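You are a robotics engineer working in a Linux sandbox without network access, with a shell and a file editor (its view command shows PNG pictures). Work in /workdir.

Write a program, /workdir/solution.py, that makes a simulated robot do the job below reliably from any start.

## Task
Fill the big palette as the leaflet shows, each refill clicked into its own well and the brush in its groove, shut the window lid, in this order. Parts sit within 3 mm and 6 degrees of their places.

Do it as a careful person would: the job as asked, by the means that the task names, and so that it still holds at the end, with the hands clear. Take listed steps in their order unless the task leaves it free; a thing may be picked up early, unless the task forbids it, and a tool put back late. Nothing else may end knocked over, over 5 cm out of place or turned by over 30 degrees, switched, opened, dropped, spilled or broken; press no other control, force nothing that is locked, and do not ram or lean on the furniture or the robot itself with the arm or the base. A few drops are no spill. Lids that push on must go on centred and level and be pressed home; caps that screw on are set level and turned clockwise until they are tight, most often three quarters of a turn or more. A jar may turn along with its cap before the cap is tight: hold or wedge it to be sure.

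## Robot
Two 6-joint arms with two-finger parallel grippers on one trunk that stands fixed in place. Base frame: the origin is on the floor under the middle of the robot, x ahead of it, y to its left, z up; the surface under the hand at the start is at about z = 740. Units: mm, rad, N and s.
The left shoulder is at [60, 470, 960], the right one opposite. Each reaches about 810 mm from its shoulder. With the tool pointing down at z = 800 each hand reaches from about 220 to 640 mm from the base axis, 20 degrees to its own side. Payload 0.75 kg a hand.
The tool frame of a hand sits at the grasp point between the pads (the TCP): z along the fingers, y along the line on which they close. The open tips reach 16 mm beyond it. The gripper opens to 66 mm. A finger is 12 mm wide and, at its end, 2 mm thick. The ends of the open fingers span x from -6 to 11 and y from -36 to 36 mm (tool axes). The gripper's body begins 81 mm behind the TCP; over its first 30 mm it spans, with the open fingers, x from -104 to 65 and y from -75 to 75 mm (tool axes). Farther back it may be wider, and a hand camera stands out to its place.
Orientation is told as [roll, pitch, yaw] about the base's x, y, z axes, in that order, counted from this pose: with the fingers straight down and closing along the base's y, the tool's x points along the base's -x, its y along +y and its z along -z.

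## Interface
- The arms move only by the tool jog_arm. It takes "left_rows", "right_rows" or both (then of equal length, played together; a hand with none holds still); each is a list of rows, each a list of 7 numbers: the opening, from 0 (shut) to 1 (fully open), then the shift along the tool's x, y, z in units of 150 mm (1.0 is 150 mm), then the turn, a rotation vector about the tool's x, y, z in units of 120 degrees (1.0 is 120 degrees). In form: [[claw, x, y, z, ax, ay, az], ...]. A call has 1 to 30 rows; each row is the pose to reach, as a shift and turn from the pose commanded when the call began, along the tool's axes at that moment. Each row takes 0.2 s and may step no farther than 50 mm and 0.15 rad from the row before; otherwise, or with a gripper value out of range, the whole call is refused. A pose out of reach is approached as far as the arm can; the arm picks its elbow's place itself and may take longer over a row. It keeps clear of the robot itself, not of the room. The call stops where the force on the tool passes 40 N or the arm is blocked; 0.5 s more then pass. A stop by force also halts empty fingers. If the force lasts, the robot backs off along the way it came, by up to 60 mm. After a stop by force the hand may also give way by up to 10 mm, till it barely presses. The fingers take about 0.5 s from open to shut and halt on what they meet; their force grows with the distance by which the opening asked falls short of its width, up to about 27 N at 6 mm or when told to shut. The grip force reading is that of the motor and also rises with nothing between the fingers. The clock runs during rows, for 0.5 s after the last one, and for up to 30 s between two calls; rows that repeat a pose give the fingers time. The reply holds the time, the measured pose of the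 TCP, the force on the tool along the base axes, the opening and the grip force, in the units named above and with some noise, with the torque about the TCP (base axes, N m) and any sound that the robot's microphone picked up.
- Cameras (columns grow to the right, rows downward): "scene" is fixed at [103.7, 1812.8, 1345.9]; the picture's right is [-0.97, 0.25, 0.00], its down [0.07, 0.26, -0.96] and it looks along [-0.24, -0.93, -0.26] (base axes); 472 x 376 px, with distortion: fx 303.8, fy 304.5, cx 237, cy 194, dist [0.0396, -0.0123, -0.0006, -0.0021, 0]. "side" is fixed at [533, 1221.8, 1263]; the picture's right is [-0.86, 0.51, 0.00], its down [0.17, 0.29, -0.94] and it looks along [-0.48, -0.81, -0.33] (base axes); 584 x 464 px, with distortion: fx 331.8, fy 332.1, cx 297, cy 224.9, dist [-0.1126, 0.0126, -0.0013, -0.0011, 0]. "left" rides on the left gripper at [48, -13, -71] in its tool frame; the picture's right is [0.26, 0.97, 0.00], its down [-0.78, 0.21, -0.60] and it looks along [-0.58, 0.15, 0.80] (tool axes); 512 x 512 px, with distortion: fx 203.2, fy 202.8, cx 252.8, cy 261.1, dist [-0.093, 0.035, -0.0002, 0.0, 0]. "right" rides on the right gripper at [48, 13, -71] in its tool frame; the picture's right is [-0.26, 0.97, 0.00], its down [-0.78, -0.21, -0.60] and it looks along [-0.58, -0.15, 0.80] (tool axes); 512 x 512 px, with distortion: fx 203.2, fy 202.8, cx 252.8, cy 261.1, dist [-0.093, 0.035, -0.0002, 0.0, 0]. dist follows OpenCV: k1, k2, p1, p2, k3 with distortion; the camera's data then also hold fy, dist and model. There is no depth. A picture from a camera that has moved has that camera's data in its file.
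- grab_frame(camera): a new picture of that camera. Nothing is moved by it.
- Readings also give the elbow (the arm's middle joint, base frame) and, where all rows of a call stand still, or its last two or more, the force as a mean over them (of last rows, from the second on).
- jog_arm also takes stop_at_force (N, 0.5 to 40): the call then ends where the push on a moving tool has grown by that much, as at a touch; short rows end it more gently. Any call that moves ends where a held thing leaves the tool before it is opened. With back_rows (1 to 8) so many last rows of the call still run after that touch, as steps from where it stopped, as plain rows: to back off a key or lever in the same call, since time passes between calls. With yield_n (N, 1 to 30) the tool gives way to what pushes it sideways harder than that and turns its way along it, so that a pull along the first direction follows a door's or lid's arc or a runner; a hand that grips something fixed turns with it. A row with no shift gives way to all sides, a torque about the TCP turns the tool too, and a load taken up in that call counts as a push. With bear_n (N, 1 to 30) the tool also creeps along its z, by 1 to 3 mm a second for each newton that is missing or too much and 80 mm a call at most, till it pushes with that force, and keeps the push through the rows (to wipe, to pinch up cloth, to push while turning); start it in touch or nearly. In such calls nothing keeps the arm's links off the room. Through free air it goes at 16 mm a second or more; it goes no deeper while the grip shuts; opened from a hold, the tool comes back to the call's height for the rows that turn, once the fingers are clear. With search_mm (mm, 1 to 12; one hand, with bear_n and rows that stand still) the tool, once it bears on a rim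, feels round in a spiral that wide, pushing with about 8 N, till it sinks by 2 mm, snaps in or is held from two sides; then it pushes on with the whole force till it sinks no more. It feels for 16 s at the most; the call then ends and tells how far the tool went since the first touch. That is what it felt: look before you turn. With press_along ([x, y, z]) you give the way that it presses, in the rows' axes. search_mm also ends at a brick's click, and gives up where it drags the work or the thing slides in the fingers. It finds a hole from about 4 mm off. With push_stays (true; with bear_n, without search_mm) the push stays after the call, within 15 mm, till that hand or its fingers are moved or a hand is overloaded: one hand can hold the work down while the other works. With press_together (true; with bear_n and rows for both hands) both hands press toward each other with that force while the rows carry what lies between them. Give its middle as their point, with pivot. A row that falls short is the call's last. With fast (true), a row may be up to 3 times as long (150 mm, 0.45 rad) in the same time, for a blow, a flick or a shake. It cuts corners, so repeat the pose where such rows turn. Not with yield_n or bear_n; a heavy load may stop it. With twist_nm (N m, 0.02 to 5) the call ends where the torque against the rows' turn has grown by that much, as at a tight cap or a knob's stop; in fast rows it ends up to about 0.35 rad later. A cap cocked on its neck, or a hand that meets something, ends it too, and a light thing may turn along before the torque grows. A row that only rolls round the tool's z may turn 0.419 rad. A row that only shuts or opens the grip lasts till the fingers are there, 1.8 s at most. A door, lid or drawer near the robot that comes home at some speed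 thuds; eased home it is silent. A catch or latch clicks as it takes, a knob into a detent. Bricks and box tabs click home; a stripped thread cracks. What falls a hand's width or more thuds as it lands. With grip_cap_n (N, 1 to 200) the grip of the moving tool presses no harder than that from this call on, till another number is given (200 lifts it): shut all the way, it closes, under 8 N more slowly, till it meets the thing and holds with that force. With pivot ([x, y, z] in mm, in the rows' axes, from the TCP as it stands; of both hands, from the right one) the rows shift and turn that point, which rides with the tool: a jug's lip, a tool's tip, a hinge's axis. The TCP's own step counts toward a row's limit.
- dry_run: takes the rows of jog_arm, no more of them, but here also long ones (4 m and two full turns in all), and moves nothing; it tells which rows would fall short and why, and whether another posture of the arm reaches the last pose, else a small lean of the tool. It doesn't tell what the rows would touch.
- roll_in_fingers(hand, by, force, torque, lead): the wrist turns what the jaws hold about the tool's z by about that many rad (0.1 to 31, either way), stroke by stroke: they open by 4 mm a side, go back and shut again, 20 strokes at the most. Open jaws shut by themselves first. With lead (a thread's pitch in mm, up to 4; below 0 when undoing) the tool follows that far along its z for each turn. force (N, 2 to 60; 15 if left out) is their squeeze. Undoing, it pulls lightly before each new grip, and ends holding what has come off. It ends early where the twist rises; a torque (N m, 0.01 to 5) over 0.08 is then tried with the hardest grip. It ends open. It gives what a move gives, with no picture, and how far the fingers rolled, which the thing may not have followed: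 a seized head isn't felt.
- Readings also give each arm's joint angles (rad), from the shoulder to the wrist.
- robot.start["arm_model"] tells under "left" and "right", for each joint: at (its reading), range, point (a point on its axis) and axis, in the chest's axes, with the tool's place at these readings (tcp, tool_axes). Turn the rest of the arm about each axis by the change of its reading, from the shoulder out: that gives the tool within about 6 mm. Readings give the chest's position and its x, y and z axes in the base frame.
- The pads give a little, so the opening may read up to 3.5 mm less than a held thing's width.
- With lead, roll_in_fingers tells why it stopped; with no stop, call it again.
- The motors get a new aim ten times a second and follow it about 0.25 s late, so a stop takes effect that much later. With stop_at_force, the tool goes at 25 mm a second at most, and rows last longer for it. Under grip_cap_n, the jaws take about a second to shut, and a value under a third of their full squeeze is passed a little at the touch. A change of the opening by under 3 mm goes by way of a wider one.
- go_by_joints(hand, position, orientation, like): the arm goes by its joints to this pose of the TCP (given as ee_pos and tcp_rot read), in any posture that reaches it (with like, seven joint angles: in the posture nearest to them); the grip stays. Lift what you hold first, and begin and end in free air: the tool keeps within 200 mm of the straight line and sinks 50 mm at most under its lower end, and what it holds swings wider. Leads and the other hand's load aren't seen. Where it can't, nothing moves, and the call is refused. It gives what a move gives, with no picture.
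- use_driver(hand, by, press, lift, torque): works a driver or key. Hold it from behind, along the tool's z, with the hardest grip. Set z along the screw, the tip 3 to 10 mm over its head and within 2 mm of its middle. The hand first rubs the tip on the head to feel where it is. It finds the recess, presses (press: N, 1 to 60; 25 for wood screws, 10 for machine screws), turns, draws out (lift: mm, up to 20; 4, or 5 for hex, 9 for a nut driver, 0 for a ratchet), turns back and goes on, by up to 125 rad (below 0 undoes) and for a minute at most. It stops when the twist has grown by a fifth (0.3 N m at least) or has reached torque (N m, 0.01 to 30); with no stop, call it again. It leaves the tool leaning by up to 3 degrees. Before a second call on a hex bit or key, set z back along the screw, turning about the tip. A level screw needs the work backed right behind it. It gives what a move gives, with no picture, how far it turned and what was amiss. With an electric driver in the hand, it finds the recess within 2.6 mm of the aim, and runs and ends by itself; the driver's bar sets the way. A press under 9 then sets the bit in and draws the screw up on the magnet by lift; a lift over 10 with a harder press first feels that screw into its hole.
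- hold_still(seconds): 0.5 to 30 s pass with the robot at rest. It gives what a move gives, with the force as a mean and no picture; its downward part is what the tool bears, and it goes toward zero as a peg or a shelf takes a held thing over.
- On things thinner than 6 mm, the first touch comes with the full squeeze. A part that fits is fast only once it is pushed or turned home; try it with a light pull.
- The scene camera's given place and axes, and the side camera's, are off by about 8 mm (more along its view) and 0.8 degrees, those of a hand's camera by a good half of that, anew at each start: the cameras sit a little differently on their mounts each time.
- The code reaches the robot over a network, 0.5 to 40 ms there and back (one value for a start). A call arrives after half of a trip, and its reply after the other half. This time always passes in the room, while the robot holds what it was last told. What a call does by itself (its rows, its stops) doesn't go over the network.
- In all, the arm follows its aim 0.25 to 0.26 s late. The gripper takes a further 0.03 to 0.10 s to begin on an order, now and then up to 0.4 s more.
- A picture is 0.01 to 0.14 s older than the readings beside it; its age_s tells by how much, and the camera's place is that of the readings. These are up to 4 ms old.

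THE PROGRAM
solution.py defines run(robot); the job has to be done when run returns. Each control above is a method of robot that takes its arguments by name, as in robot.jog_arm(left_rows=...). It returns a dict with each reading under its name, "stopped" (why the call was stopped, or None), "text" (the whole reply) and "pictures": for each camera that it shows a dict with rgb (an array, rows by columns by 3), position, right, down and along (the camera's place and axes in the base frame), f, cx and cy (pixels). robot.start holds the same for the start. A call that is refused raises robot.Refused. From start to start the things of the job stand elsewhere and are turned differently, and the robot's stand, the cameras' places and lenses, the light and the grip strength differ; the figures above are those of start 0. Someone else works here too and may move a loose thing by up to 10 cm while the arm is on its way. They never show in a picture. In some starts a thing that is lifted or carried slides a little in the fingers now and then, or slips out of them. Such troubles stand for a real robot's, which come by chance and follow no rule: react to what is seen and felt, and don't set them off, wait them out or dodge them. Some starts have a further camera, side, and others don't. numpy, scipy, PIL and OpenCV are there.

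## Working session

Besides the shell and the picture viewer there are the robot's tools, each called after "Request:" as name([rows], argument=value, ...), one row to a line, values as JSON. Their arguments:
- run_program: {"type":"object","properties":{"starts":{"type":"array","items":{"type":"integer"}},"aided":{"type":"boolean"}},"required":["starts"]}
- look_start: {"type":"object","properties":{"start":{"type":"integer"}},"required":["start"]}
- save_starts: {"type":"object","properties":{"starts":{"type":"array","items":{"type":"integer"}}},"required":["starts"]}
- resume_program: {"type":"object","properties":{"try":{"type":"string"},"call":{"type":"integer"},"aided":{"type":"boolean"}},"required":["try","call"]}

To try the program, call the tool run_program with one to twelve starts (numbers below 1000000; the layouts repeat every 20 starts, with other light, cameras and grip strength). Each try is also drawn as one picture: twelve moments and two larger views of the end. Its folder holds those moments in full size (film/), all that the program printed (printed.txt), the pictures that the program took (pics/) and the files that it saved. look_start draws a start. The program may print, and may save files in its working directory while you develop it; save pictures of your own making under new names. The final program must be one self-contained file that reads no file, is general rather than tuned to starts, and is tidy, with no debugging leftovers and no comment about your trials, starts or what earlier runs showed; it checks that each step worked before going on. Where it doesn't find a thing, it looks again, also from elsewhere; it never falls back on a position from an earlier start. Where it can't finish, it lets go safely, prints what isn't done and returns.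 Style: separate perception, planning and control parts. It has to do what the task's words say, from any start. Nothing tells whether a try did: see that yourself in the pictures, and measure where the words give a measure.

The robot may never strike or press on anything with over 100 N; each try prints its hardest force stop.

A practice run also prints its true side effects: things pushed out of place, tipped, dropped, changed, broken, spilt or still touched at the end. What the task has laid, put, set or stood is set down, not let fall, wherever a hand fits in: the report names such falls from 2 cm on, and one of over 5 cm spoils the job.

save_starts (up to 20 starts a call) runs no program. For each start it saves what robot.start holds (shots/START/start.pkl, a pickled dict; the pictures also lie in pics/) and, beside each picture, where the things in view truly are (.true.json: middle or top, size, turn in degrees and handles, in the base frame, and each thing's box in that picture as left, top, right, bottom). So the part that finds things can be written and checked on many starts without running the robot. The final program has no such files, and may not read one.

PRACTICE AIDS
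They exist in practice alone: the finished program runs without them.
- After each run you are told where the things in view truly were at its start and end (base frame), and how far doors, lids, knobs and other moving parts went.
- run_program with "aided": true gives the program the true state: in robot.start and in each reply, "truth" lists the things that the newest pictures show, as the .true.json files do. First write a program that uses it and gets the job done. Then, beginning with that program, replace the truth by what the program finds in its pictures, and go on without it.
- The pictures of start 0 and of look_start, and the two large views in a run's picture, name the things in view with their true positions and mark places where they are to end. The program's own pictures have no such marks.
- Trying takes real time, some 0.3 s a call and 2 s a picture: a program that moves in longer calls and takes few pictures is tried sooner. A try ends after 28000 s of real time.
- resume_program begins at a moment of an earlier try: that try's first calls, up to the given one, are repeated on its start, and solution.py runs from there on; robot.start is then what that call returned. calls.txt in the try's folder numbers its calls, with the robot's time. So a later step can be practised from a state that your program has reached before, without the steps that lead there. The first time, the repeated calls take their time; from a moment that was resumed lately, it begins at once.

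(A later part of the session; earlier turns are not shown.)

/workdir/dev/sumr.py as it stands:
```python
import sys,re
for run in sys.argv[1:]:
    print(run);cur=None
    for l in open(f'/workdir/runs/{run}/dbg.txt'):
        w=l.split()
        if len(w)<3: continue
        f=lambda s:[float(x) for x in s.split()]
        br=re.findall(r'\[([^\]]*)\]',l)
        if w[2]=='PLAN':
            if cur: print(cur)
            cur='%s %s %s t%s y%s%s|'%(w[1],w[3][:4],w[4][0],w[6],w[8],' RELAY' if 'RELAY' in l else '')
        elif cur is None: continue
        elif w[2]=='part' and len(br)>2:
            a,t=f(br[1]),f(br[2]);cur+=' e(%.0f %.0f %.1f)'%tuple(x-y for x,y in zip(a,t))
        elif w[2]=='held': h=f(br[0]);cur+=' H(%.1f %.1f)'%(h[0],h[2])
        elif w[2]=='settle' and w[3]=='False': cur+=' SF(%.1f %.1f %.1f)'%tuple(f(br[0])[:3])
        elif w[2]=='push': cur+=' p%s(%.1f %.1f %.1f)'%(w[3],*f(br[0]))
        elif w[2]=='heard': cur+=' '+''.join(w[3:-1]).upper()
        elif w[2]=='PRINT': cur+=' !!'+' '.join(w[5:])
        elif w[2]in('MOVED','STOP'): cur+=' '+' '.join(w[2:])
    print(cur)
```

Request:
run_program(starts=[8,22,23,24,26,29,30,31,35,39], aided=true)

```text
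start 8: the program ran to its end; ended at 645 s after 468 calls; force stops 0; side effects: none; picture: runs/022_start8/film.png
truly, at the start (base frame, mm): pink eye brush middle [375.0, -430.0, 761.0], turned 0.0 degrees; pearl highlighter refill middle [375.0, 72.0, 759.0], turned -90.0 degrees; gold highlighter refill middle [285.0, 5.0, 759.0], turned -90.0 degrees; copper highlighter refill middle [465.0, 72.0, 759.0], turned -90.0 degrees; rose highlighter refill middle [465.0, 5.0, 759.0], turned -90.0 degrees; lilac highlighter refill middle [285.0, 72.0, 759.0], turned -90.0 degrees; bronze highlighter refill middle [375.0, 5.0, 759.0], turned -90.0 degrees; ivory eyeshadow refill middle [375.0, -372.0, 759.0], turned 90.0 degrees; peach eyeshadow refill middle [409.0, -312.0, 759.0], turned 90.0 degrees; cherry eyeshadow refill middle [443.0, -372.0, 759.0], turned 90.0 degrees; plum eyeshadow refill middle [273.0, -312.0, 759.0], turned 90.0 degrees; navy eyeshadow refill middle [307.0, -372.0, 759.0], turned 90.0 degrees; moss eyeshadow refill middle [477.0, -312.0, 759.0], turned 90.0 degrees; charcoal eyeshadow refill middle [341.0, -312.0, 759.0], turned 90.0 degrees; window lid middle [445.0, -160.0, 750.0], turned to 180.0 degrees (shut 0.0, open 180.0); big refill palette middle [307.0, -160.0, 754.0], turned -90.0 degrees
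truly, at the end (base frame, mm): pink eye brush middle [313.0, -162.0, 758.0], turned -90.0 degrees; pearl highlighter refill middle [266.0, -74.0, 758.0], turned -91.0 degrees; gold highlighter refill middle [266.0, -109.0, 758.0], turned -91.0 degrees; copper highlighter refill middle [265.0, -144.0, 758.0], turned -91.0 degrees; rose highlighter refill middle [265.0, -178.0, 758.0], turned -91.0 degrees; lilac highlighter refill middle [264.0, -213.0, 758.0], turned -91.0 degrees; bronze highlighter refill middle [264.0, -248.0, 758.0], turned -91.0 degrees; ivory eyeshadow refill middle [349.0, -70.0, 758.0], turned 77.0 degrees; peach eyeshadow refill middle [349.0, -101.0, 758.0], turned 77.0 degrees; cherry eyeshadow refill middle [348.0, -132.0, 758.0], turned 79.0 degrees; plum eyeshadow refill middle [348.0, -162.0, 758.0], turned 100.0 degrees; navy eyeshadow refill middle [347.0, -193.0, 758.0], turned 76.0 degrees; moss eyeshadow refill middle [347.0, -223.0, 758.0], turned 80.0 degrees; charcoal eyeshadow refill middle [346.0, -254.0, 758.0], turned 77.0 degrees; window lid middle [301.0, -162.0, 766.0], turned to -0.0 degrees (shut 0.0, open 180.0); white wash cloth middle [505.0, -592.0, 759.0]
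truly, parts that move: window lid turns from 0 (shut) to 180 (open) degrees: 180 at the start, -0 to 180 on the way, -0 at the end
Looking again: the highlighter does not lie in its place.
Done: the refills and the brush are in place, and the lid is shut.
calls 468 sim 644.8 real 844 cpu 52 {'grab_frame': 84, 'jog_arm': 701} ['moved charcoal']

start 22: the program ran to its end; ended at 602 s after 444 calls; force stops 0; side effects: none; picture: runs/022_start22/film.png
truly, at the start (base frame, mm): pink eye brush middle [375.0, -330.0, 761.0], turned 0.0 degrees; pearl highlighter refill middle [375.0, 172.0, 759.0], turned -90.0 degrees; gold highlighter refill middle [285.0, 105.0, 759.0], turned -90.0 degrees; copper highlighter refill middle [465.0, 172.0, 759.0], turned -90.0 degrees; rose highlighter refill middle [465.0, 105.0, 759.0], turned -90.0 degrees; lilac highlighter refill middle [285.0, 172.0, 759.0], turned -90.0 degrees; bronze highlighter refill middle [375.0, 105.0, 759.0], turned -90.0 degrees; ivory eyeshadow refill middle [375.0, -272.0, 759.0], turned 90.0 degrees; peach eyeshadow refill middle [409.0, -212.0, 759.0], turned 90.0 degrees; cherry eyeshadow refill middle [443.0, -272.0, 759.0], turned 90.0 degrees; plum eyeshadow refill middle [273.0, -212.0, 759.0], turned 90.0 degrees; navy eyeshadow refill middle [307.0, -272.0, 759.0], turned 90.0 degrees; moss eyeshadow refill middle [477.0, -212.0, 759.0], turned 90.0 degrees; charcoal eyeshadow refill middle [341.0, -212.0, 759.0], turned 90.0 degrees; window lid middle [445.0, -60.0, 750.0], turned to 180.0 degrees (shut 0.0, open 180.0); big refill palette middle [307.0, -60.0, 754.0], turned -90.0 degrees
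truly, at the end (base frame, mm): pink eye brush middle [315.0, -60.0, 758.0], turned -91.0 degrees; pearl highlighter refill middle [271.0, 29.0, 758.0], turned -91.0 degrees; gold highlighter refill middle [270.0, -6.0, 758.0], turned -91.0 degrees; copper highlighter refill middle [269.0, -41.0, 758.0], turned -91.0 degrees; rose highlighter refill middle [268.0, -76.0, 758.0], turned -91.0 degrees; lilac highlighter refill middle [267.0, -111.0, 758.0], turned -92.0 degrees; bronze highlighter refill middle [267.0, -145.0, 758.0], turned -91.0 degrees; plum eyeshadow refill middle [351.0, -61.0, 758.0], turned 79.0 degrees; navy eyeshadow refill middle [350.0, -91.0, 758.0], turned 94.0 degrees; moss eyeshadow refill middle [350.0, -122.0, 758.0], turned 101.0 degrees; charcoal eyeshadow refill middle [349.0, -152.0, 758.0], turned 81.0 degrees; window lid middle [304.0, -59.0, 766.0], turned to -0.0 degrees (shut 0.0, open 180.0); white wash cloth middle [505.0, -492.0, 759.0]; white tray middle [325.0, -712.0, 757.0], turned -90.0 degrees
truly, parts that move: window lid turns from 0 (shut) to 180 (open) degrees: 180 at the start, -0 to 180 on the way, -0 at the end
Done: the refills and the brush are in place, and the lid is shut.
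calls 444 sim 601.5 real 770 cpu 48 {'grab_frame': 75, 'jog_arm': 634} []

start 23: the program ran to its end; ended at 580 s after 431 calls; force stops 0; side effects: none; picture: runs/022_start23/film.png
truly, at the start (base frame, mm): pink eye brush middle [375.0, -330.0, 761.0], turned 0.0 degrees; pearl highlighter refill middle [375.0, 172.0, 759.0], turned -90.0 degrees; gold highlighter refill middle [285.0, 105.0, 759.0], turned -90.0 degrees; copper highlighter refill middle [465.0, 172.0, 759.0], turned -90.0 degrees; rose highlighter refill middle [465.0, 105.0, 759.0], turned -90.0 degrees; lilac highlighter refill middle [285.0, 172.0, 759.0], turned -90.0 degrees; bronze highlighter refill middle [375.0, 105.0, 759.0], turned -90.0 degrees; ivory eyeshadow refill middle [375.0, -272.0, 759.0], turned 90.0 degrees; peach eyeshadow refill middle [409.0, -212.0, 759.0], turned 90.0 degrees; cherry eyeshadow refill middle [443.0, -272.0, 759.0], turned 90.0 degrees; plum eyeshadow refill middle [273.0, -212.0, 759.0], turned 90.0 degrees; navy eyeshadow refill middle [307.0, -272.0, 759.0], turned 90.0 degrees; moss eyeshadow refill middle [477.0, -212.0, 759.0], turned 90.0 degrees; charcoal eyeshadow refill middle [341.0, -212.0, 759.0], turned 90.0 degrees; window lid middle [445.0, -60.0, 750.0], turned to 180.0 degrees (shut 0.0, open 180.0); big refill palette middle [307.0, -60.0, 754.0], turned -90.0 degrees
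truly, at the end (base frame, mm): pink eye brush middle [314.0, -62.0, 758.0], turned -91.0 degrees; pearl highlighter refill middle [269.0, 27.0, 758.0], turned -91.0 degrees; gold highlighter refill middle [269.0, -8.0, 758.0], turned -91.0 degrees; copper highlighter refill middle [268.0, -42.0, 758.0], turned -91.0 degrees; rose highlighter refill middle [267.0, -77.0, 758.0], turned -91.0 degrees; lilac highlighter refill middle [266.0, -112.0, 758.0], turned -91.0 degrees; bronze highlighter refill middle [266.0, -147.0, 758.0], turned -91.0 degrees; ivory eyeshadow refill middle [352.0, 30.0, 758.0], turned 102.0 degrees; peach eyeshadow refill middle [351.0, 0.0, 758.0], turned 103.0 degrees; cherry eyeshadow refill middle [351.0, -31.0, 758.0], turned 101.0 degrees; plum eyeshadow refill middle [350.0, -62.0, 758.0], turned 88.0 degrees; navy eyeshadow refill middle [349.0, -92.0, 758.0], turned 94.0 degrees; moss eyeshadow refill middle [349.0, -123.0, 758.0], turned 98.0 degrees; charcoal eyeshadow refill middle [348.0, -153.0, 758.0], turned 81.0 degrees; window lid middle [303.0, -61.0, 766.0], turned to -0.0 degrees (shut 0.0, open 180.0); white wash cloth middle [505.0, -491.0, 759.0]
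truly, parts that move: window lid turns from 0 (shut) to 180 (open) degrees: 180 at the start, -0 to 180 on the way, -0 at the end
Done: the refills and the brush are in place, and the lid is shut.
calls 431 sim 579.9 real 738 cpu 50 {'grab_frame': 78, 'jog_arm': 601} []

start 24: the program ran to its end; ended at 604 s after 430 calls; force stops 0; side effects: none; picture: runs/022_start24/film.png
truly, at the start (base frame, mm): pink eye brush middle [375.0, -380.0, 761.0], turned 0.0 degrees; pearl highlighter refill middle [375.0, 122.0, 759.0], turned -90.0 degrees; gold highlighter refill middle [285.0, 55.0, 759.0], turned -90.0 degrees; copper highlighter refill middle [465.0, 122.0, 759.0], turned -90.0 degrees; rose highlighter refill middle [465.0, 55.0, 759.0], turned -90.0 degrees; lilac highlighter refill middle [285.0, 122.0, 759.0], turned -90.0 degrees; bronze highlighter refill middle [375.0, 55.0, 759.0], turned -90.0 degrees; ivory eyeshadow refill middle [375.0, -322.0, 759.0], turned 90.0 degrees; peach eyeshadow refill middle [409.0, -262.0, 759.0], turned 90.0 degrees; cherry eyeshadow refill middle [443.0, -322.0, 759.0], turned 90.0 degrees; plum eyeshadow refill middle [273.0, -262.0, 759.0], turned 90.0 degrees; navy eyeshadow refill middle [307.0, -322.0, 759.0], turned 90.0 degrees; moss eyeshadow refill middle [477.0, -262.0, 759.0], turned 90.0 degrees; charcoal eyeshadow refill middle [341.0, -262.0, 759.0], turned 90.0 degrees; window lid middle [445.0, -110.0, 750.0], turned to 180.0 degrees (shut 0.0, open 180.0); big refill palette middle [307.0, -110.0, 754.0], turned -90.0 degrees
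truly, at the end (base frame, mm): pink eye brush middle [312.0, -112.0, 758.0], turned -92.0 degrees; pearl highlighter refill middle [268.0, -24.0, 758.0], turned -92.0 degrees; gold highlighter refill middle [267.0, -58.0, 758.0], turned -92.0 degrees; copper highlighter refill middle [265.0, -93.0, 758.0], turned -92.0 degrees; rose highlighter refill middle [264.0, -128.0, 758.0], turned -92.0 degrees; lilac highlighter refill middle [263.0, -163.0, 758.0], turned -92.0 degrees; bronze highlighter refill middle [262.0, -198.0, 758.0], turned -92.0 degrees; plum eyeshadow refill middle [347.0, -114.0, 758.0], turned 81.0 degrees; navy eyeshadow refill middle [346.0, -144.0, 758.0], turned 92.0 degrees; moss eyeshadow refill middle [345.0, -175.0, 758.0], turned 98.0 degrees; charcoal eyeshadow refill middle [344.0, -205.0, 758.0], turned 103.0 degrees; window lid middle [300.0, -112.0, 766.0], turned to -0.0 degrees (shut 0.0, open 180.0); white wash cloth middle [505.0, -542.0, 759.0]; white tray middle [325.0, -762.0, 757.0], turned -90.0 degrees
truly, parts that move: window lid turns from 0 (shut) to 180 (open) degrees: 180 at the start, -0 to 180 on the way, -0 at the end
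Done: the refills and the brush are in place, and the lid is shut.
calls 430 sim 604.2 real 784 cpu 49 {'grab_frame': 81, 'jog_arm': 641} ['moved bronze', 'moved charcoal']

start 26: the program ran to its end; ended at 556 s after 401 calls; force stops 0; side effects: none; picture: runs/022_start26/film.png
truly, at the start (base frame, mm): pink eye brush middle [375.0, -330.0, 761.0], turned 0.0 degrees; pearl highlighter refill middle [375.0, 172.0, 759.0], turned -90.0 degrees; gold highlighter refill middle [285.0, 105.0, 759.0], turned -90.0 degrees; copper highlighter refill middle [465.0, 172.0, 759.0], turned -90.0 degrees; rose highlighter refill middle [465.0, 105.0, 759.0], turned -90.0 degrees; lilac highlighter refill middle [285.0, 172.0, 759.0], turned -90.0 degrees; bronze highlighter refill middle [375.0, 105.0, 759.0], turned -90.0 degrees; ivory eyeshadow refill middle [375.0, -272.0, 759.0], turned 90.0 degrees; peach eyeshadow refill middle [409.0, -212.0, 759.0], turned 90.0 degrees; cherry eyeshadow refill middle [443.0, -272.0, 759.0], turned 90.0 degrees; plum eyeshadow refill middle [273.0, -212.0, 759.0], turned 90.0 degrees; navy eyeshadow refill middle [307.0, -272.0, 759.0], turned 90.0 degrees; moss eyeshadow refill middle [477.0, -212.0, 759.0], turned 90.0 degrees; charcoal eyeshadow refill middle [341.0, -212.0, 759.0], turned 90.0 degrees; window lid middle [445.0, -60.0, 750.0], turned to 180.0 degrees (shut 0.0, open 180.0); big refill palette middle [307.0, -60.0, 754.0], turned -90.0 degrees
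truly, at the end (base frame, mm): pink eye brush middle [313.0, -61.0, 758.0], turned -91.0 degrees; pearl highlighter refill middle [269.0, 27.0, 758.0], turned -91.0 degrees; gold highlighter refill middle [268.0, -8.0, 758.0], turned -91.0 degrees; copper highlighter refill middle [267.0, -43.0, 758.0], turned -91.0 degrees; rose highlighter refill middle [267.0, -78.0, 758.0], turned -91.0 degrees; lilac highlighter refill middle [266.0, -113.0, 758.0], turned -91.0 degrees; bronze highlighter refill middle [265.0, -147.0, 758.0], turned -91.0 degrees; ivory eyeshadow refill middle [351.0, 30.0, 758.0], turned 88.0 degrees; peach eyeshadow refill middle [351.0, -1.0, 758.0], turned 80.0 degrees; cherry eyeshadow refill middle [350.0, -31.0, 758.0], turned 102.0 degrees; plum eyeshadow refill middle [349.0, -62.0, 758.0], turned 89.0 degrees; navy eyeshadow refill middle [349.0, -93.0, 758.0], turned 98.0 degrees; moss eyeshadow refill middle [348.0, -123.0, 758.0], turned 102.0 degrees; charcoal eyeshadow refill middle [348.0, -154.0, 758.0], turned 74.0 degrees; window lid middle [302.0, -61.0, 766.0], turned to -0.0 degrees (shut 0.0, open 180.0); white wash cloth middle [505.0, -492.0, 759.0]
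truly, parts that move: window lid turns from 0 (shut) to 180 (open) degrees: 180 at the start, -0 to 180 on the way, -0 at the end
Done: the refills and the brush are in place, and the lid is shut.
calls 401 sim 555.8 real 736 cpu 45 {'grab_frame': 75, 'jog_arm': 608} []

start 29: the program ran to its end; ended at 579 s after 435 calls; force stops 0; side effects: none; picture: runs/022_start29/film.png
truly, at the start (base frame, mm): pink eye brush middle [375.0, -330.0, 761.0], turned 0.0 degrees; pearl highlighter refill middle [375.0, 172.0, 759.0], turned -90.0 degrees; gold highlighter refill middle [285.0, 105.0, 759.0], turned -90.0 degrees; copper highlighter refill middle [465.0, 172.0, 759.0], turned -90.0 degrees; rose highlighter refill middle [465.0, 105.0, 759.0], turned -90.0 degrees; lilac highlighter refill middle [285.0, 172.0, 759.0], turned -90.0 degrees; bronze highlighter refill middle [375.0, 105.0, 759.0], turned -90.0 degrees; ivory eyeshadow refill middle [375.0, -272.0, 759.0], turned 90.0 degrees; peach eyeshadow refill middle [409.0, -212.0, 759.0], turned 90.0 degrees; cherry eyeshadow refill middle [443.0, -272.0, 759.0], turned 90.0 degrees; plum eyeshadow refill middle [273.0, -212.0, 759.0], turned 90.0 degrees; navy eyeshadow refill middle [307.0, -272.0, 759.0], turned 90.0 degrees; moss eyeshadow refill middle [477.0, -212.0, 759.0], turned 90.0 degrees; charcoal eyeshadow refill middle [341.0, -212.0, 759.0], turned 90.0 degrees; window lid middle [445.0, -60.0, 750.0], turned to 180.0 degrees (shut 0.0, open 180.0); big refill palette middle [307.0, -60.0, 754.0], turned -90.0 degrees
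truly, at the end (base frame, mm): pink eye brush middle [317.0, -57.0, 758.0], turned -92.0 degrees; pearl highlighter refill middle [271.0, 31.0, 758.0], turned -91.0 degrees; gold highlighter refill middle [270.0, -4.0, 758.0], turned -92.0 degrees; copper highlighter refill middle [269.0, -39.0, 758.0], turned -92.0 degrees; rose highlighter refill middle [268.0, -74.0, 758.0], turned -92.0 degrees; lilac highlighter refill middle [267.0, -109.0, 758.0], turned -92.0 degrees; bronze highlighter refill middle [266.0, -143.0, 758.0], turned -92.0 degrees; peach eyeshadow refill middle [353.0, 3.0, 758.0], turned 79.0 degrees; plum eyeshadow refill middle [351.0, -59.0, 758.0], turned 79.0 degrees; navy eyeshadow refill middle [350.0, -89.0, 758.0], turned 97.0 degrees; moss eyeshadow refill middle [350.0, -120.0, 758.0], turned 78.0 degrees; charcoal eyeshadow refill middle [349.0, -150.0, 758.0], turned 85.0 degrees; window lid middle [304.0, -57.0, 766.0], turned to -0.0 degrees (shut 0.0, open 180.0); white wash cloth middle [505.0, -492.0, 759.0]; white tray middle [325.0, -712.0, 757.0], turned -90.0 degrees
truly, parts that move: window lid turns from 0 (shut) to 180 (open) degrees: 180 at the start, -0 to 180 on the way, -0 at the end
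Done: the refills and the brush are in place, and the lid is shut.
calls 435 sim 579.0 real 767 cpu 51 {'grab_frame': 81, 'jog_arm': 621} []

start 30: the program ran to its end; ended at 225 s after 122 calls; force stops 0; side effects: none; picture: runs/022_start30/film.png
truly, at the start (base frame, mm): pink eye brush middle [375.0, -330.0, 761.0], turned 0.0 degrees; pearl highlighter refill middle [375.0, 172.0, 759.0], turned -90.0 degrees; gold highlighter refill middle [285.0, 105.0, 759.0], turned -90.0 degrees; copper highlighter refill middle [465.0, 172.0, 759.0], turned -90.0 degrees; rose highlighter refill middle [465.0, 105.0, 759.0], turned -90.0 degrees; lilac highlighter refill middle [285.0, 172.0, 759.0], turned -90.0 degrees; bronze highlighter refill middle [375.0, 105.0, 759.0], turned -90.0 degrees; ivory eyeshadow refill middle [375.0, -272.0, 759.0], turned 90.0 degrees; peach eyeshadow refill middle [409.0, -212.0, 759.0], turned 90.0 degrees; cherry eyeshadow refill middle [443.0, -272.0, 759.0], turned 90.0 degrees; plum eyeshadow refill middle [273.0, -212.0, 759.0], turned 90.0 degrees; navy eyeshadow refill middle [307.0, -272.0, 759.0], turned 90.0 degrees; moss eyeshadow refill middle [477.0, -212.0, 759.0], turned 90.0 degrees; charcoal eyeshadow refill middle [341.0, -212.0, 759.0], turned 90.0 degrees; window lid middle [445.0, -60.0, 750.0], turned to 180.0 degrees (shut 0.0, open 180.0); big refill palette middle [307.0, -60.0, 754.0], turned -90.0 degrees
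truly, at the end (base frame, mm): pink eye brush middle [375.0, -330.0, 761.0], turned 0.0 degrees; pearl highlighter refill middle [269.0, 27.0, 758.0], turned -90.0 degrees; gold highlighter refill middle [269.0, 6.0, 763.0], turned -90.0 degrees; copper highlighter refill middle [465.0, 172.0, 759.0], turned -90.0 degrees; rose highlighter refill middle [465.0, 105.0, 759.0], turned -90.0 degrees; lilac highlighter refill middle [285.0, 172.0, 759.0], turned -90.0 degrees; bronze highlighter refill middle [375.0, 105.0, 759.0], turned -90.0 degrees; ivory eyeshadow refill middle [375.0, -272.0, 759.0], turned 90.0 degrees; peach eyeshadow refill middle [409.0, -212.0, 759.0], turned 90.0 degrees; cherry eyeshadow refill middle [443.0, -272.0, 759.0], turned 90.0 degrees; plum eyeshadow refill middle [273.0, -212.0, 759.0], turned 90.0 degrees; navy eyeshadow refill middle [307.0, -272.0, 759.0], turned 90.0 degrees; moss eyeshadow refill middle [477.0, -212.0, 759.0], turned 90.0 degrees; charcoal eyeshadow refill middle [341.0, -212.0, 759.0], turned 90.0 degrees; window lid middle [445.0, -60.0, 750.0], turned to 180.0 degrees (shut 0.0, open 180.0); white wash cloth middle [505.0, -491.0, 759.0]
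truly, parts that move: window lid turns from 0 (shut) to 180 (open) degrees: 180 at the start, 180 to 180 on the way, 180 at the end
Looking again: the left arm was held up on its way.
Looking again: the highlighter is not between the fingers.
Looking again: the highlighter is not between the fingers.
Looking again: the highlighter is not between the fingers.
Looking again: the highlighter is not between the fingers.
Looking again: the highlighter is not between the fingers.
Looking again: the highlighter is not between the fingers.
Not done: one highlighter would not go into its place. Parts not in place: 13. The lid is not shut.
calls 122 sim 225.3 real 257 cpu 29 {'grab_frame': 33, 'jog_arm': 192} []

start 31: the program ran to its end; ended at 604 s after 444 calls; force stops 0; side effects: none; picture: runs/022_start31/film.png
truly, at the start (base frame, mm): pink eye brush middle [375.0, -330.0, 761.0], turned 0.0 degrees; pearl highlighter refill middle [375.0, 172.0, 759.0], turned -90.0 degrees; gold highlighter refill middle [285.0, 105.0, 759.0], turned -90.0 degrees; copper highlighter refill middle [465.0, 172.0, 759.0], turned -90.0 degrees; rose highlighter refill middle [465.0, 105.0, 759.0], turned -90.0 degrees; lilac highlighter refill middle [285.0, 172.0, 759.0], turned -90.0 degrees; bronze highlighter refill middle [375.0, 105.0, 759.0], turned -90.0 degrees; ivory eyeshadow refill middle [375.0, -272.0, 759.0], turned 90.0 degrees; peach eyeshadow refill middle [409.0, -212.0, 759.0], turned 90.0 degrees; cherry eyeshadow refill middle [443.0, -272.0, 759.0], turned 90.0 degrees; plum eyeshadow refill middle [273.0, -212.0, 759.0], turned 90.0 degrees; navy eyeshadow refill middle [307.0, -272.0, 759.0], turned 90.0 degrees; moss eyeshadow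 refill middle [477.0, -212.0, 759.0], turned 90.0 degrees; charcoal eyeshadow refill middle [341.0, -212.0, 759.0], turned 90.0 degrees; window lid middle [445.0, -60.0, 750.0], turned to 180.0 degrees (shut 0.0, open 180.0); big refill palette middle [307.0, -60.0, 754.0], turned -90.0 degrees
truly, at the end (base frame, mm): pink eye brush middle [315.0, -62.0, 758.0], turned -91.0 degrees; pearl highlighter refill middle [269.0, 26.0, 758.0], turned -91.0 degrees; gold highlighter refill middle [268.0, -9.0, 758.0], turned -91.0 degrees; copper highlighter refill middle [268.0, -43.0, 758.0], turned -91.0 degrees; rose highlighter refill middle [267.0, -78.0, 758.0], turned -91.0 degrees; lilac highlighter refill middle [267.0, -113.0, 758.0], turned -91.0 degrees; bronze highlighter refill middle [266.0, -148.0, 758.0], turned -91.0 degrees; ivory eyeshadow refill middle [351.0, 30.0, 758.0], turned 103.0 degrees; peach eyeshadow refill middle [351.0, -1.0, 758.0], turned 101.0 degrees; cherry eyeshadow refill middle [350.0, -31.0, 758.0], turned 100.0 degrees; plum eyeshadow refill middle [350.0, -62.0, 758.0], turned 91.0 degrees; navy eyeshadow refill middle [349.0, -93.0, 758.0], turned 94.0 degrees; moss eyeshadow refill middle [349.0, -123.0, 758.0], turned 101.0 degrees; charcoal eyeshadow refill middle [348.0, -154.0, 758.0], turned 75.0 degrees; window lid middle [303.0, -61.0, 766.0], turned to -0.0 degrees (shut 0.0, open 180.0); white wash cloth middle [505.0, -492.0, 759.0]
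truly, parts that move: window lid turns from 0 (shut) to 180 (open) degrees: 180 at the start, -0 to 180 on the way, -0 at the end
Looking again: the brush does not lie in its place.
Done: the refills and the brush are in place, and the lid is shut.
calls 444 sim 603.8 real 778 cpu 50 {'grab_frame': 85, 'jog_arm': 637} []

start 35: the program ran to its end; ended at 648 s after 465 calls; force stops 0; side effects: none; picture: runs/022_start35/film.png
truly, at the start (base frame, mm): pink eye brush middle [375.0, -430.0, 761.0], turned 0.0 degrees; pearl highlighter refill middle [375.0, 72.0, 759.0], turned -90.0 degrees; gold highlighter refill middle [285.0, 5.0, 759.0], turned -90.0 degrees; copper highlighter refill middle [465.0, 72.0, 759.0], turned -90.0 degrees; rose highlighter refill middle [465.0, 5.0, 759.0], turned -90.0 degrees; lilac highlighter refill middle [285.0, 72.0, 759.0], turned -90.0 degrees; bronze highlighter refill middle [375.0, 5.0, 759.0], turned -90.0 degrees; ivory eyeshadow refill middle [375.0, -372.0, 759.0], turned 90.0 degrees; peach eyeshadow refill middle [409.0, -312.0, 759.0], turned 90.0 degrees; cherry eyeshadow refill middle [443.0, -372.0, 759.0], turned 90.0 degrees; plum eyeshadow refill middle [273.0, -312.0, 759.0], turned 90.0 degrees; navy eyeshadow refill middle [307.0, -372.0, 759.0], turned 90.0 degrees; moss eyeshadow refill middle [477.0, -312.0, 759.0], turned 90.0 degrees; charcoal eyeshadow refill middle [341.0, -312.0, 759.0], turned 90.0 degrees; window lid middle [445.0, -160.0, 750.0], turned to 180.0 degrees (shut 0.0, open 180.0); big refill palette middle [307.0, -160.0, 754.0], turned -90.0 degrees
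truly, at the end (base frame, mm): pink eye brush middle [314.0, -161.0, 758.0], turned -91.0 degrees; pearl highlighter refill middle [268.0, -74.0, 758.0], turned -91.0 degrees; gold highlighter refill middle [267.0, -108.0, 758.0], turned -91.0 degrees; copper highlighter refill middle [267.0, -143.0, 758.0], turned -91.0 degrees; rose highlighter refill middle [266.0, -178.0, 758.0], turned -91.0 degrees; lilac highlighter refill middle [265.0, -213.0, 758.0], turned -91.0 degrees; bronze highlighter refill middle [265.0, -247.0, 758.0], turned -91.0 degrees; peach eyeshadow refill middle [350.0, -101.0, 758.0], turned 86.0 degrees; cherry eyeshadow refill middle [349.0, -131.0, 758.0], turned 80.0 degrees; plum eyeshadow refill middle [349.0, -162.0, 758.0], turned 74.0 degrees; navy eyeshadow refill middle [348.0, -192.0, 758.0], turned 78.0 degrees; moss eyeshadow refill middle [348.0, -223.0, 758.0], turned 80.0 degrees; charcoal eyeshadow refill middle [347.0, -254.0, 758.0], turned 99.0 degrees; window lid middle [302.0, -161.0, 766.0], turned to -0.0 degrees (shut 0.0, open 180.0); white wash cloth middle [505.0, -592.0, 759.0]; big refill palette middle [304.0, -161.0, 754.0], turned -91.0 degrees
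truly, parts that move: window lid turns from 0 (shut) to 180 (open) degrees: 180 at the start, -0 to 180 on the way, -0 at the end
Looking again: the highlighter does not lie in its place.
Done: the refills and the brush are in place, and the lid is shut.
calls 465 sim 647.5 real 877 cpu 59 {'grab_frame': 86, 'jog_arm': 720} []

start 39: the program ran to its end; ended at 549 s after 407 calls; force stops 0; side effects: none; picture: runs/022_start39/film.png
truly, at the start (base frame, mm): pink eye brush middle [425.0, -330.0, 761.0], turned 0.0 degrees; pearl highlighter refill middle [425.0, 172.0, 759.0], turned -90.0 degrees; gold highlighter refill middle [335.0, 105.0, 759.0], turned -90.0 degrees; copper highlighter refill middle [515.0, 172.0, 759.0], turned -90.0 degrees; rose highlighter refill middle [515.0, 105.0, 759.0], turned -90.0 degrees; lilac highlighter refill middle [335.0, 172.0, 759.0], turned -90.0 degrees; bronze highlighter refill middle [425.0, 105.0, 759.0], turned -90.0 degrees; ivory eyeshadow refill middle [425.0, -272.0, 759.0], turned 90.0 degrees; peach eyeshadow refill middle [459.0, -212.0, 759.0], turned 90.0 degrees; cherry eyeshadow refill middle [493.0, -272.0, 759.0], turned 90.0 degrees; plum eyeshadow refill middle [323.0, -212.0, 759.0], turned 90.0 degrees; navy eyeshadow refill middle [357.0, -272.0, 759.0], turned 90.0 degrees; moss eyeshadow refill middle [527.0, -212.0, 759.0], turned 90.0 degrees; charcoal eyeshadow refill middle [391.0, -212.0, 759.0], turned 90.0 degrees; window lid middle [495.0, -60.0, 750.0], turned to 180.0 degrees (shut 0.0, open 180.0); big refill palette middle [357.0, -60.0, 754.0], turned -90.0 degrees
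truly, at the end (base frame, mm): pink eye brush middle [365.0, -61.0, 758.0], turned -90.0 degrees; pearl highlighter refill middle [318.0, 27.0, 758.0], turned -90.0 degrees; gold highlighter refill middle [318.0, -8.0, 758.0], turned -91.0 degrees; copper highlighter refill middle [318.0, -43.0, 758.0], turned -90.0 degrees; rose highlighter refill middle [317.0, -78.0, 758.0], turned -91.0 degrees; lilac highlighter refill middle [317.0, -112.0, 758.0], turned -91.0 degrees; bronze highlighter refill middle [317.0, -147.0, 758.0], turned -90.0 degrees; ivory eyeshadow refill middle [401.0, 31.0, 758.0], turned 88.0 degrees; peach eyeshadow refill middle [400.0, 0.0, 758.0], turned 102.0 degrees; cherry eyeshadow refill middle [400.0, -30.0, 758.0], turned 101.0 degrees; plum eyeshadow refill middle [400.0, -61.0, 758.0], turned 74.0 degrees; navy eyeshadow refill middle [400.0, -91.0, 758.0], turned 95.0 degrees; moss eyeshadow refill middle [399.0, -122.0, 758.0], turned 99.0 degrees; charcoal eyeshadow refill middle [399.0, -153.0, 758.0], turned 81.0 degrees; window lid middle [353.0, -60.0, 766.0], turned to -0.0 degrees (shut 0.0, open 180.0); white wash cloth middle [555.0, -492.0, 759.0]
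truly, parts that move: window lid turns from 0 (shut) to 180 (open) degrees: 180 at the start, -0 to 180 on the way, -0 at the end
Done: the refills and the brush are in place, and the lid is shut.
calls 407 sim 548.6 real 718 cpu 50 {'grab_frame': 75, 'jog_arm': 584} []
```

```bash
cd /workdir; ls; ls src dev; wc -l src/*.py; python dev/sumr.py 022_start30
```

```text
dev
pics
runs
shots
solution.py
src
start0
v
dev:
a1.py
a10.py
a2.py
a3.py
a4.py
a5.py
a6.py
a7.py
a8.py
a9.py
b1.py
b2.py
b3.py
b4.py
b5.py
b6.py
b7.py
b8.py
base.py
c1.py
c2.py
c3.py
c4.py
c5.py
c6.py
c6b.py
c7.py
c8.py
c9.py
d1.py
d2.py
d3.py
d4.py
d5.py
e1.py
e2.py
e3.py
ed.py
ed2.py
fing.py
geo.py
kin.py
lib.py
mont.py
src_v1
src_v2
sumr.py
x0.py
x1.py
x2.py
y0.py
y1.py
z0.py
z1.py
z2.py

src:
10_geometry.py
20_parts.py
30_edges.py
40_tracker.py
50_find.py
55_leaflet.py
60_plan.py
70_arm.py
80_job.py
90_run.py
  132 src/10_geometry.py
   69 src/20_parts.py
  277 src/30_edges.py
  137 src/40_tracker.py
  319 src/50_find.py
   42 src/55_leaflet.py
  165 src/60_plan.py
  198 src/70_arm.py
  484 src/80_job.py
   24 src/90_run.py
 1847 total
022_start30
28 pear l t1 y-92| e(0 2 -1.0) e(0 -0 -0.7) H(-0.2 -8.4) SF(-1.1 1.4 -0.3) p2(0.7 0.0 4.1) p2(0.6 -0.2 4.1) p3(0.5 -0.2 4.1) p4(0.5 -0.1 4.1) e(1 -0 -1.0) SNAP p7(0.8 -0.5 0.4)
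68 gold l t5 y-92| e(-0 1 0.0) STOP stopped in row 7 (left hand): the held thing left the tool; the commanded pose is now the measured one !!the left arm was held up on its way.
91 gold r t6 y88| e(1 -5 7.5) !!the highlighter is not between the fingers.
117 gold r t6 y88| e(1 -5 7.2) SF(0.8 -0.1 1.4) !!the highlighter is not between the fingers.
143 gold r t6 y88| e(1 -5 7.7) !!the highlighter is not between the fingers.
163 gold r t6 y88| e(1 -5 7.8) !!the highlighter is not between the fingers.
183 gold r t6 y88| e(0 -5 7.0) !!the highlighter is not between the fingers.
204 gold r t6 y88| e(1 -5 7.6) !!the highlighter is not between the fingers. !!one highlighter would not go into its place. Parts not in place: 13. The lid is not shut.
```

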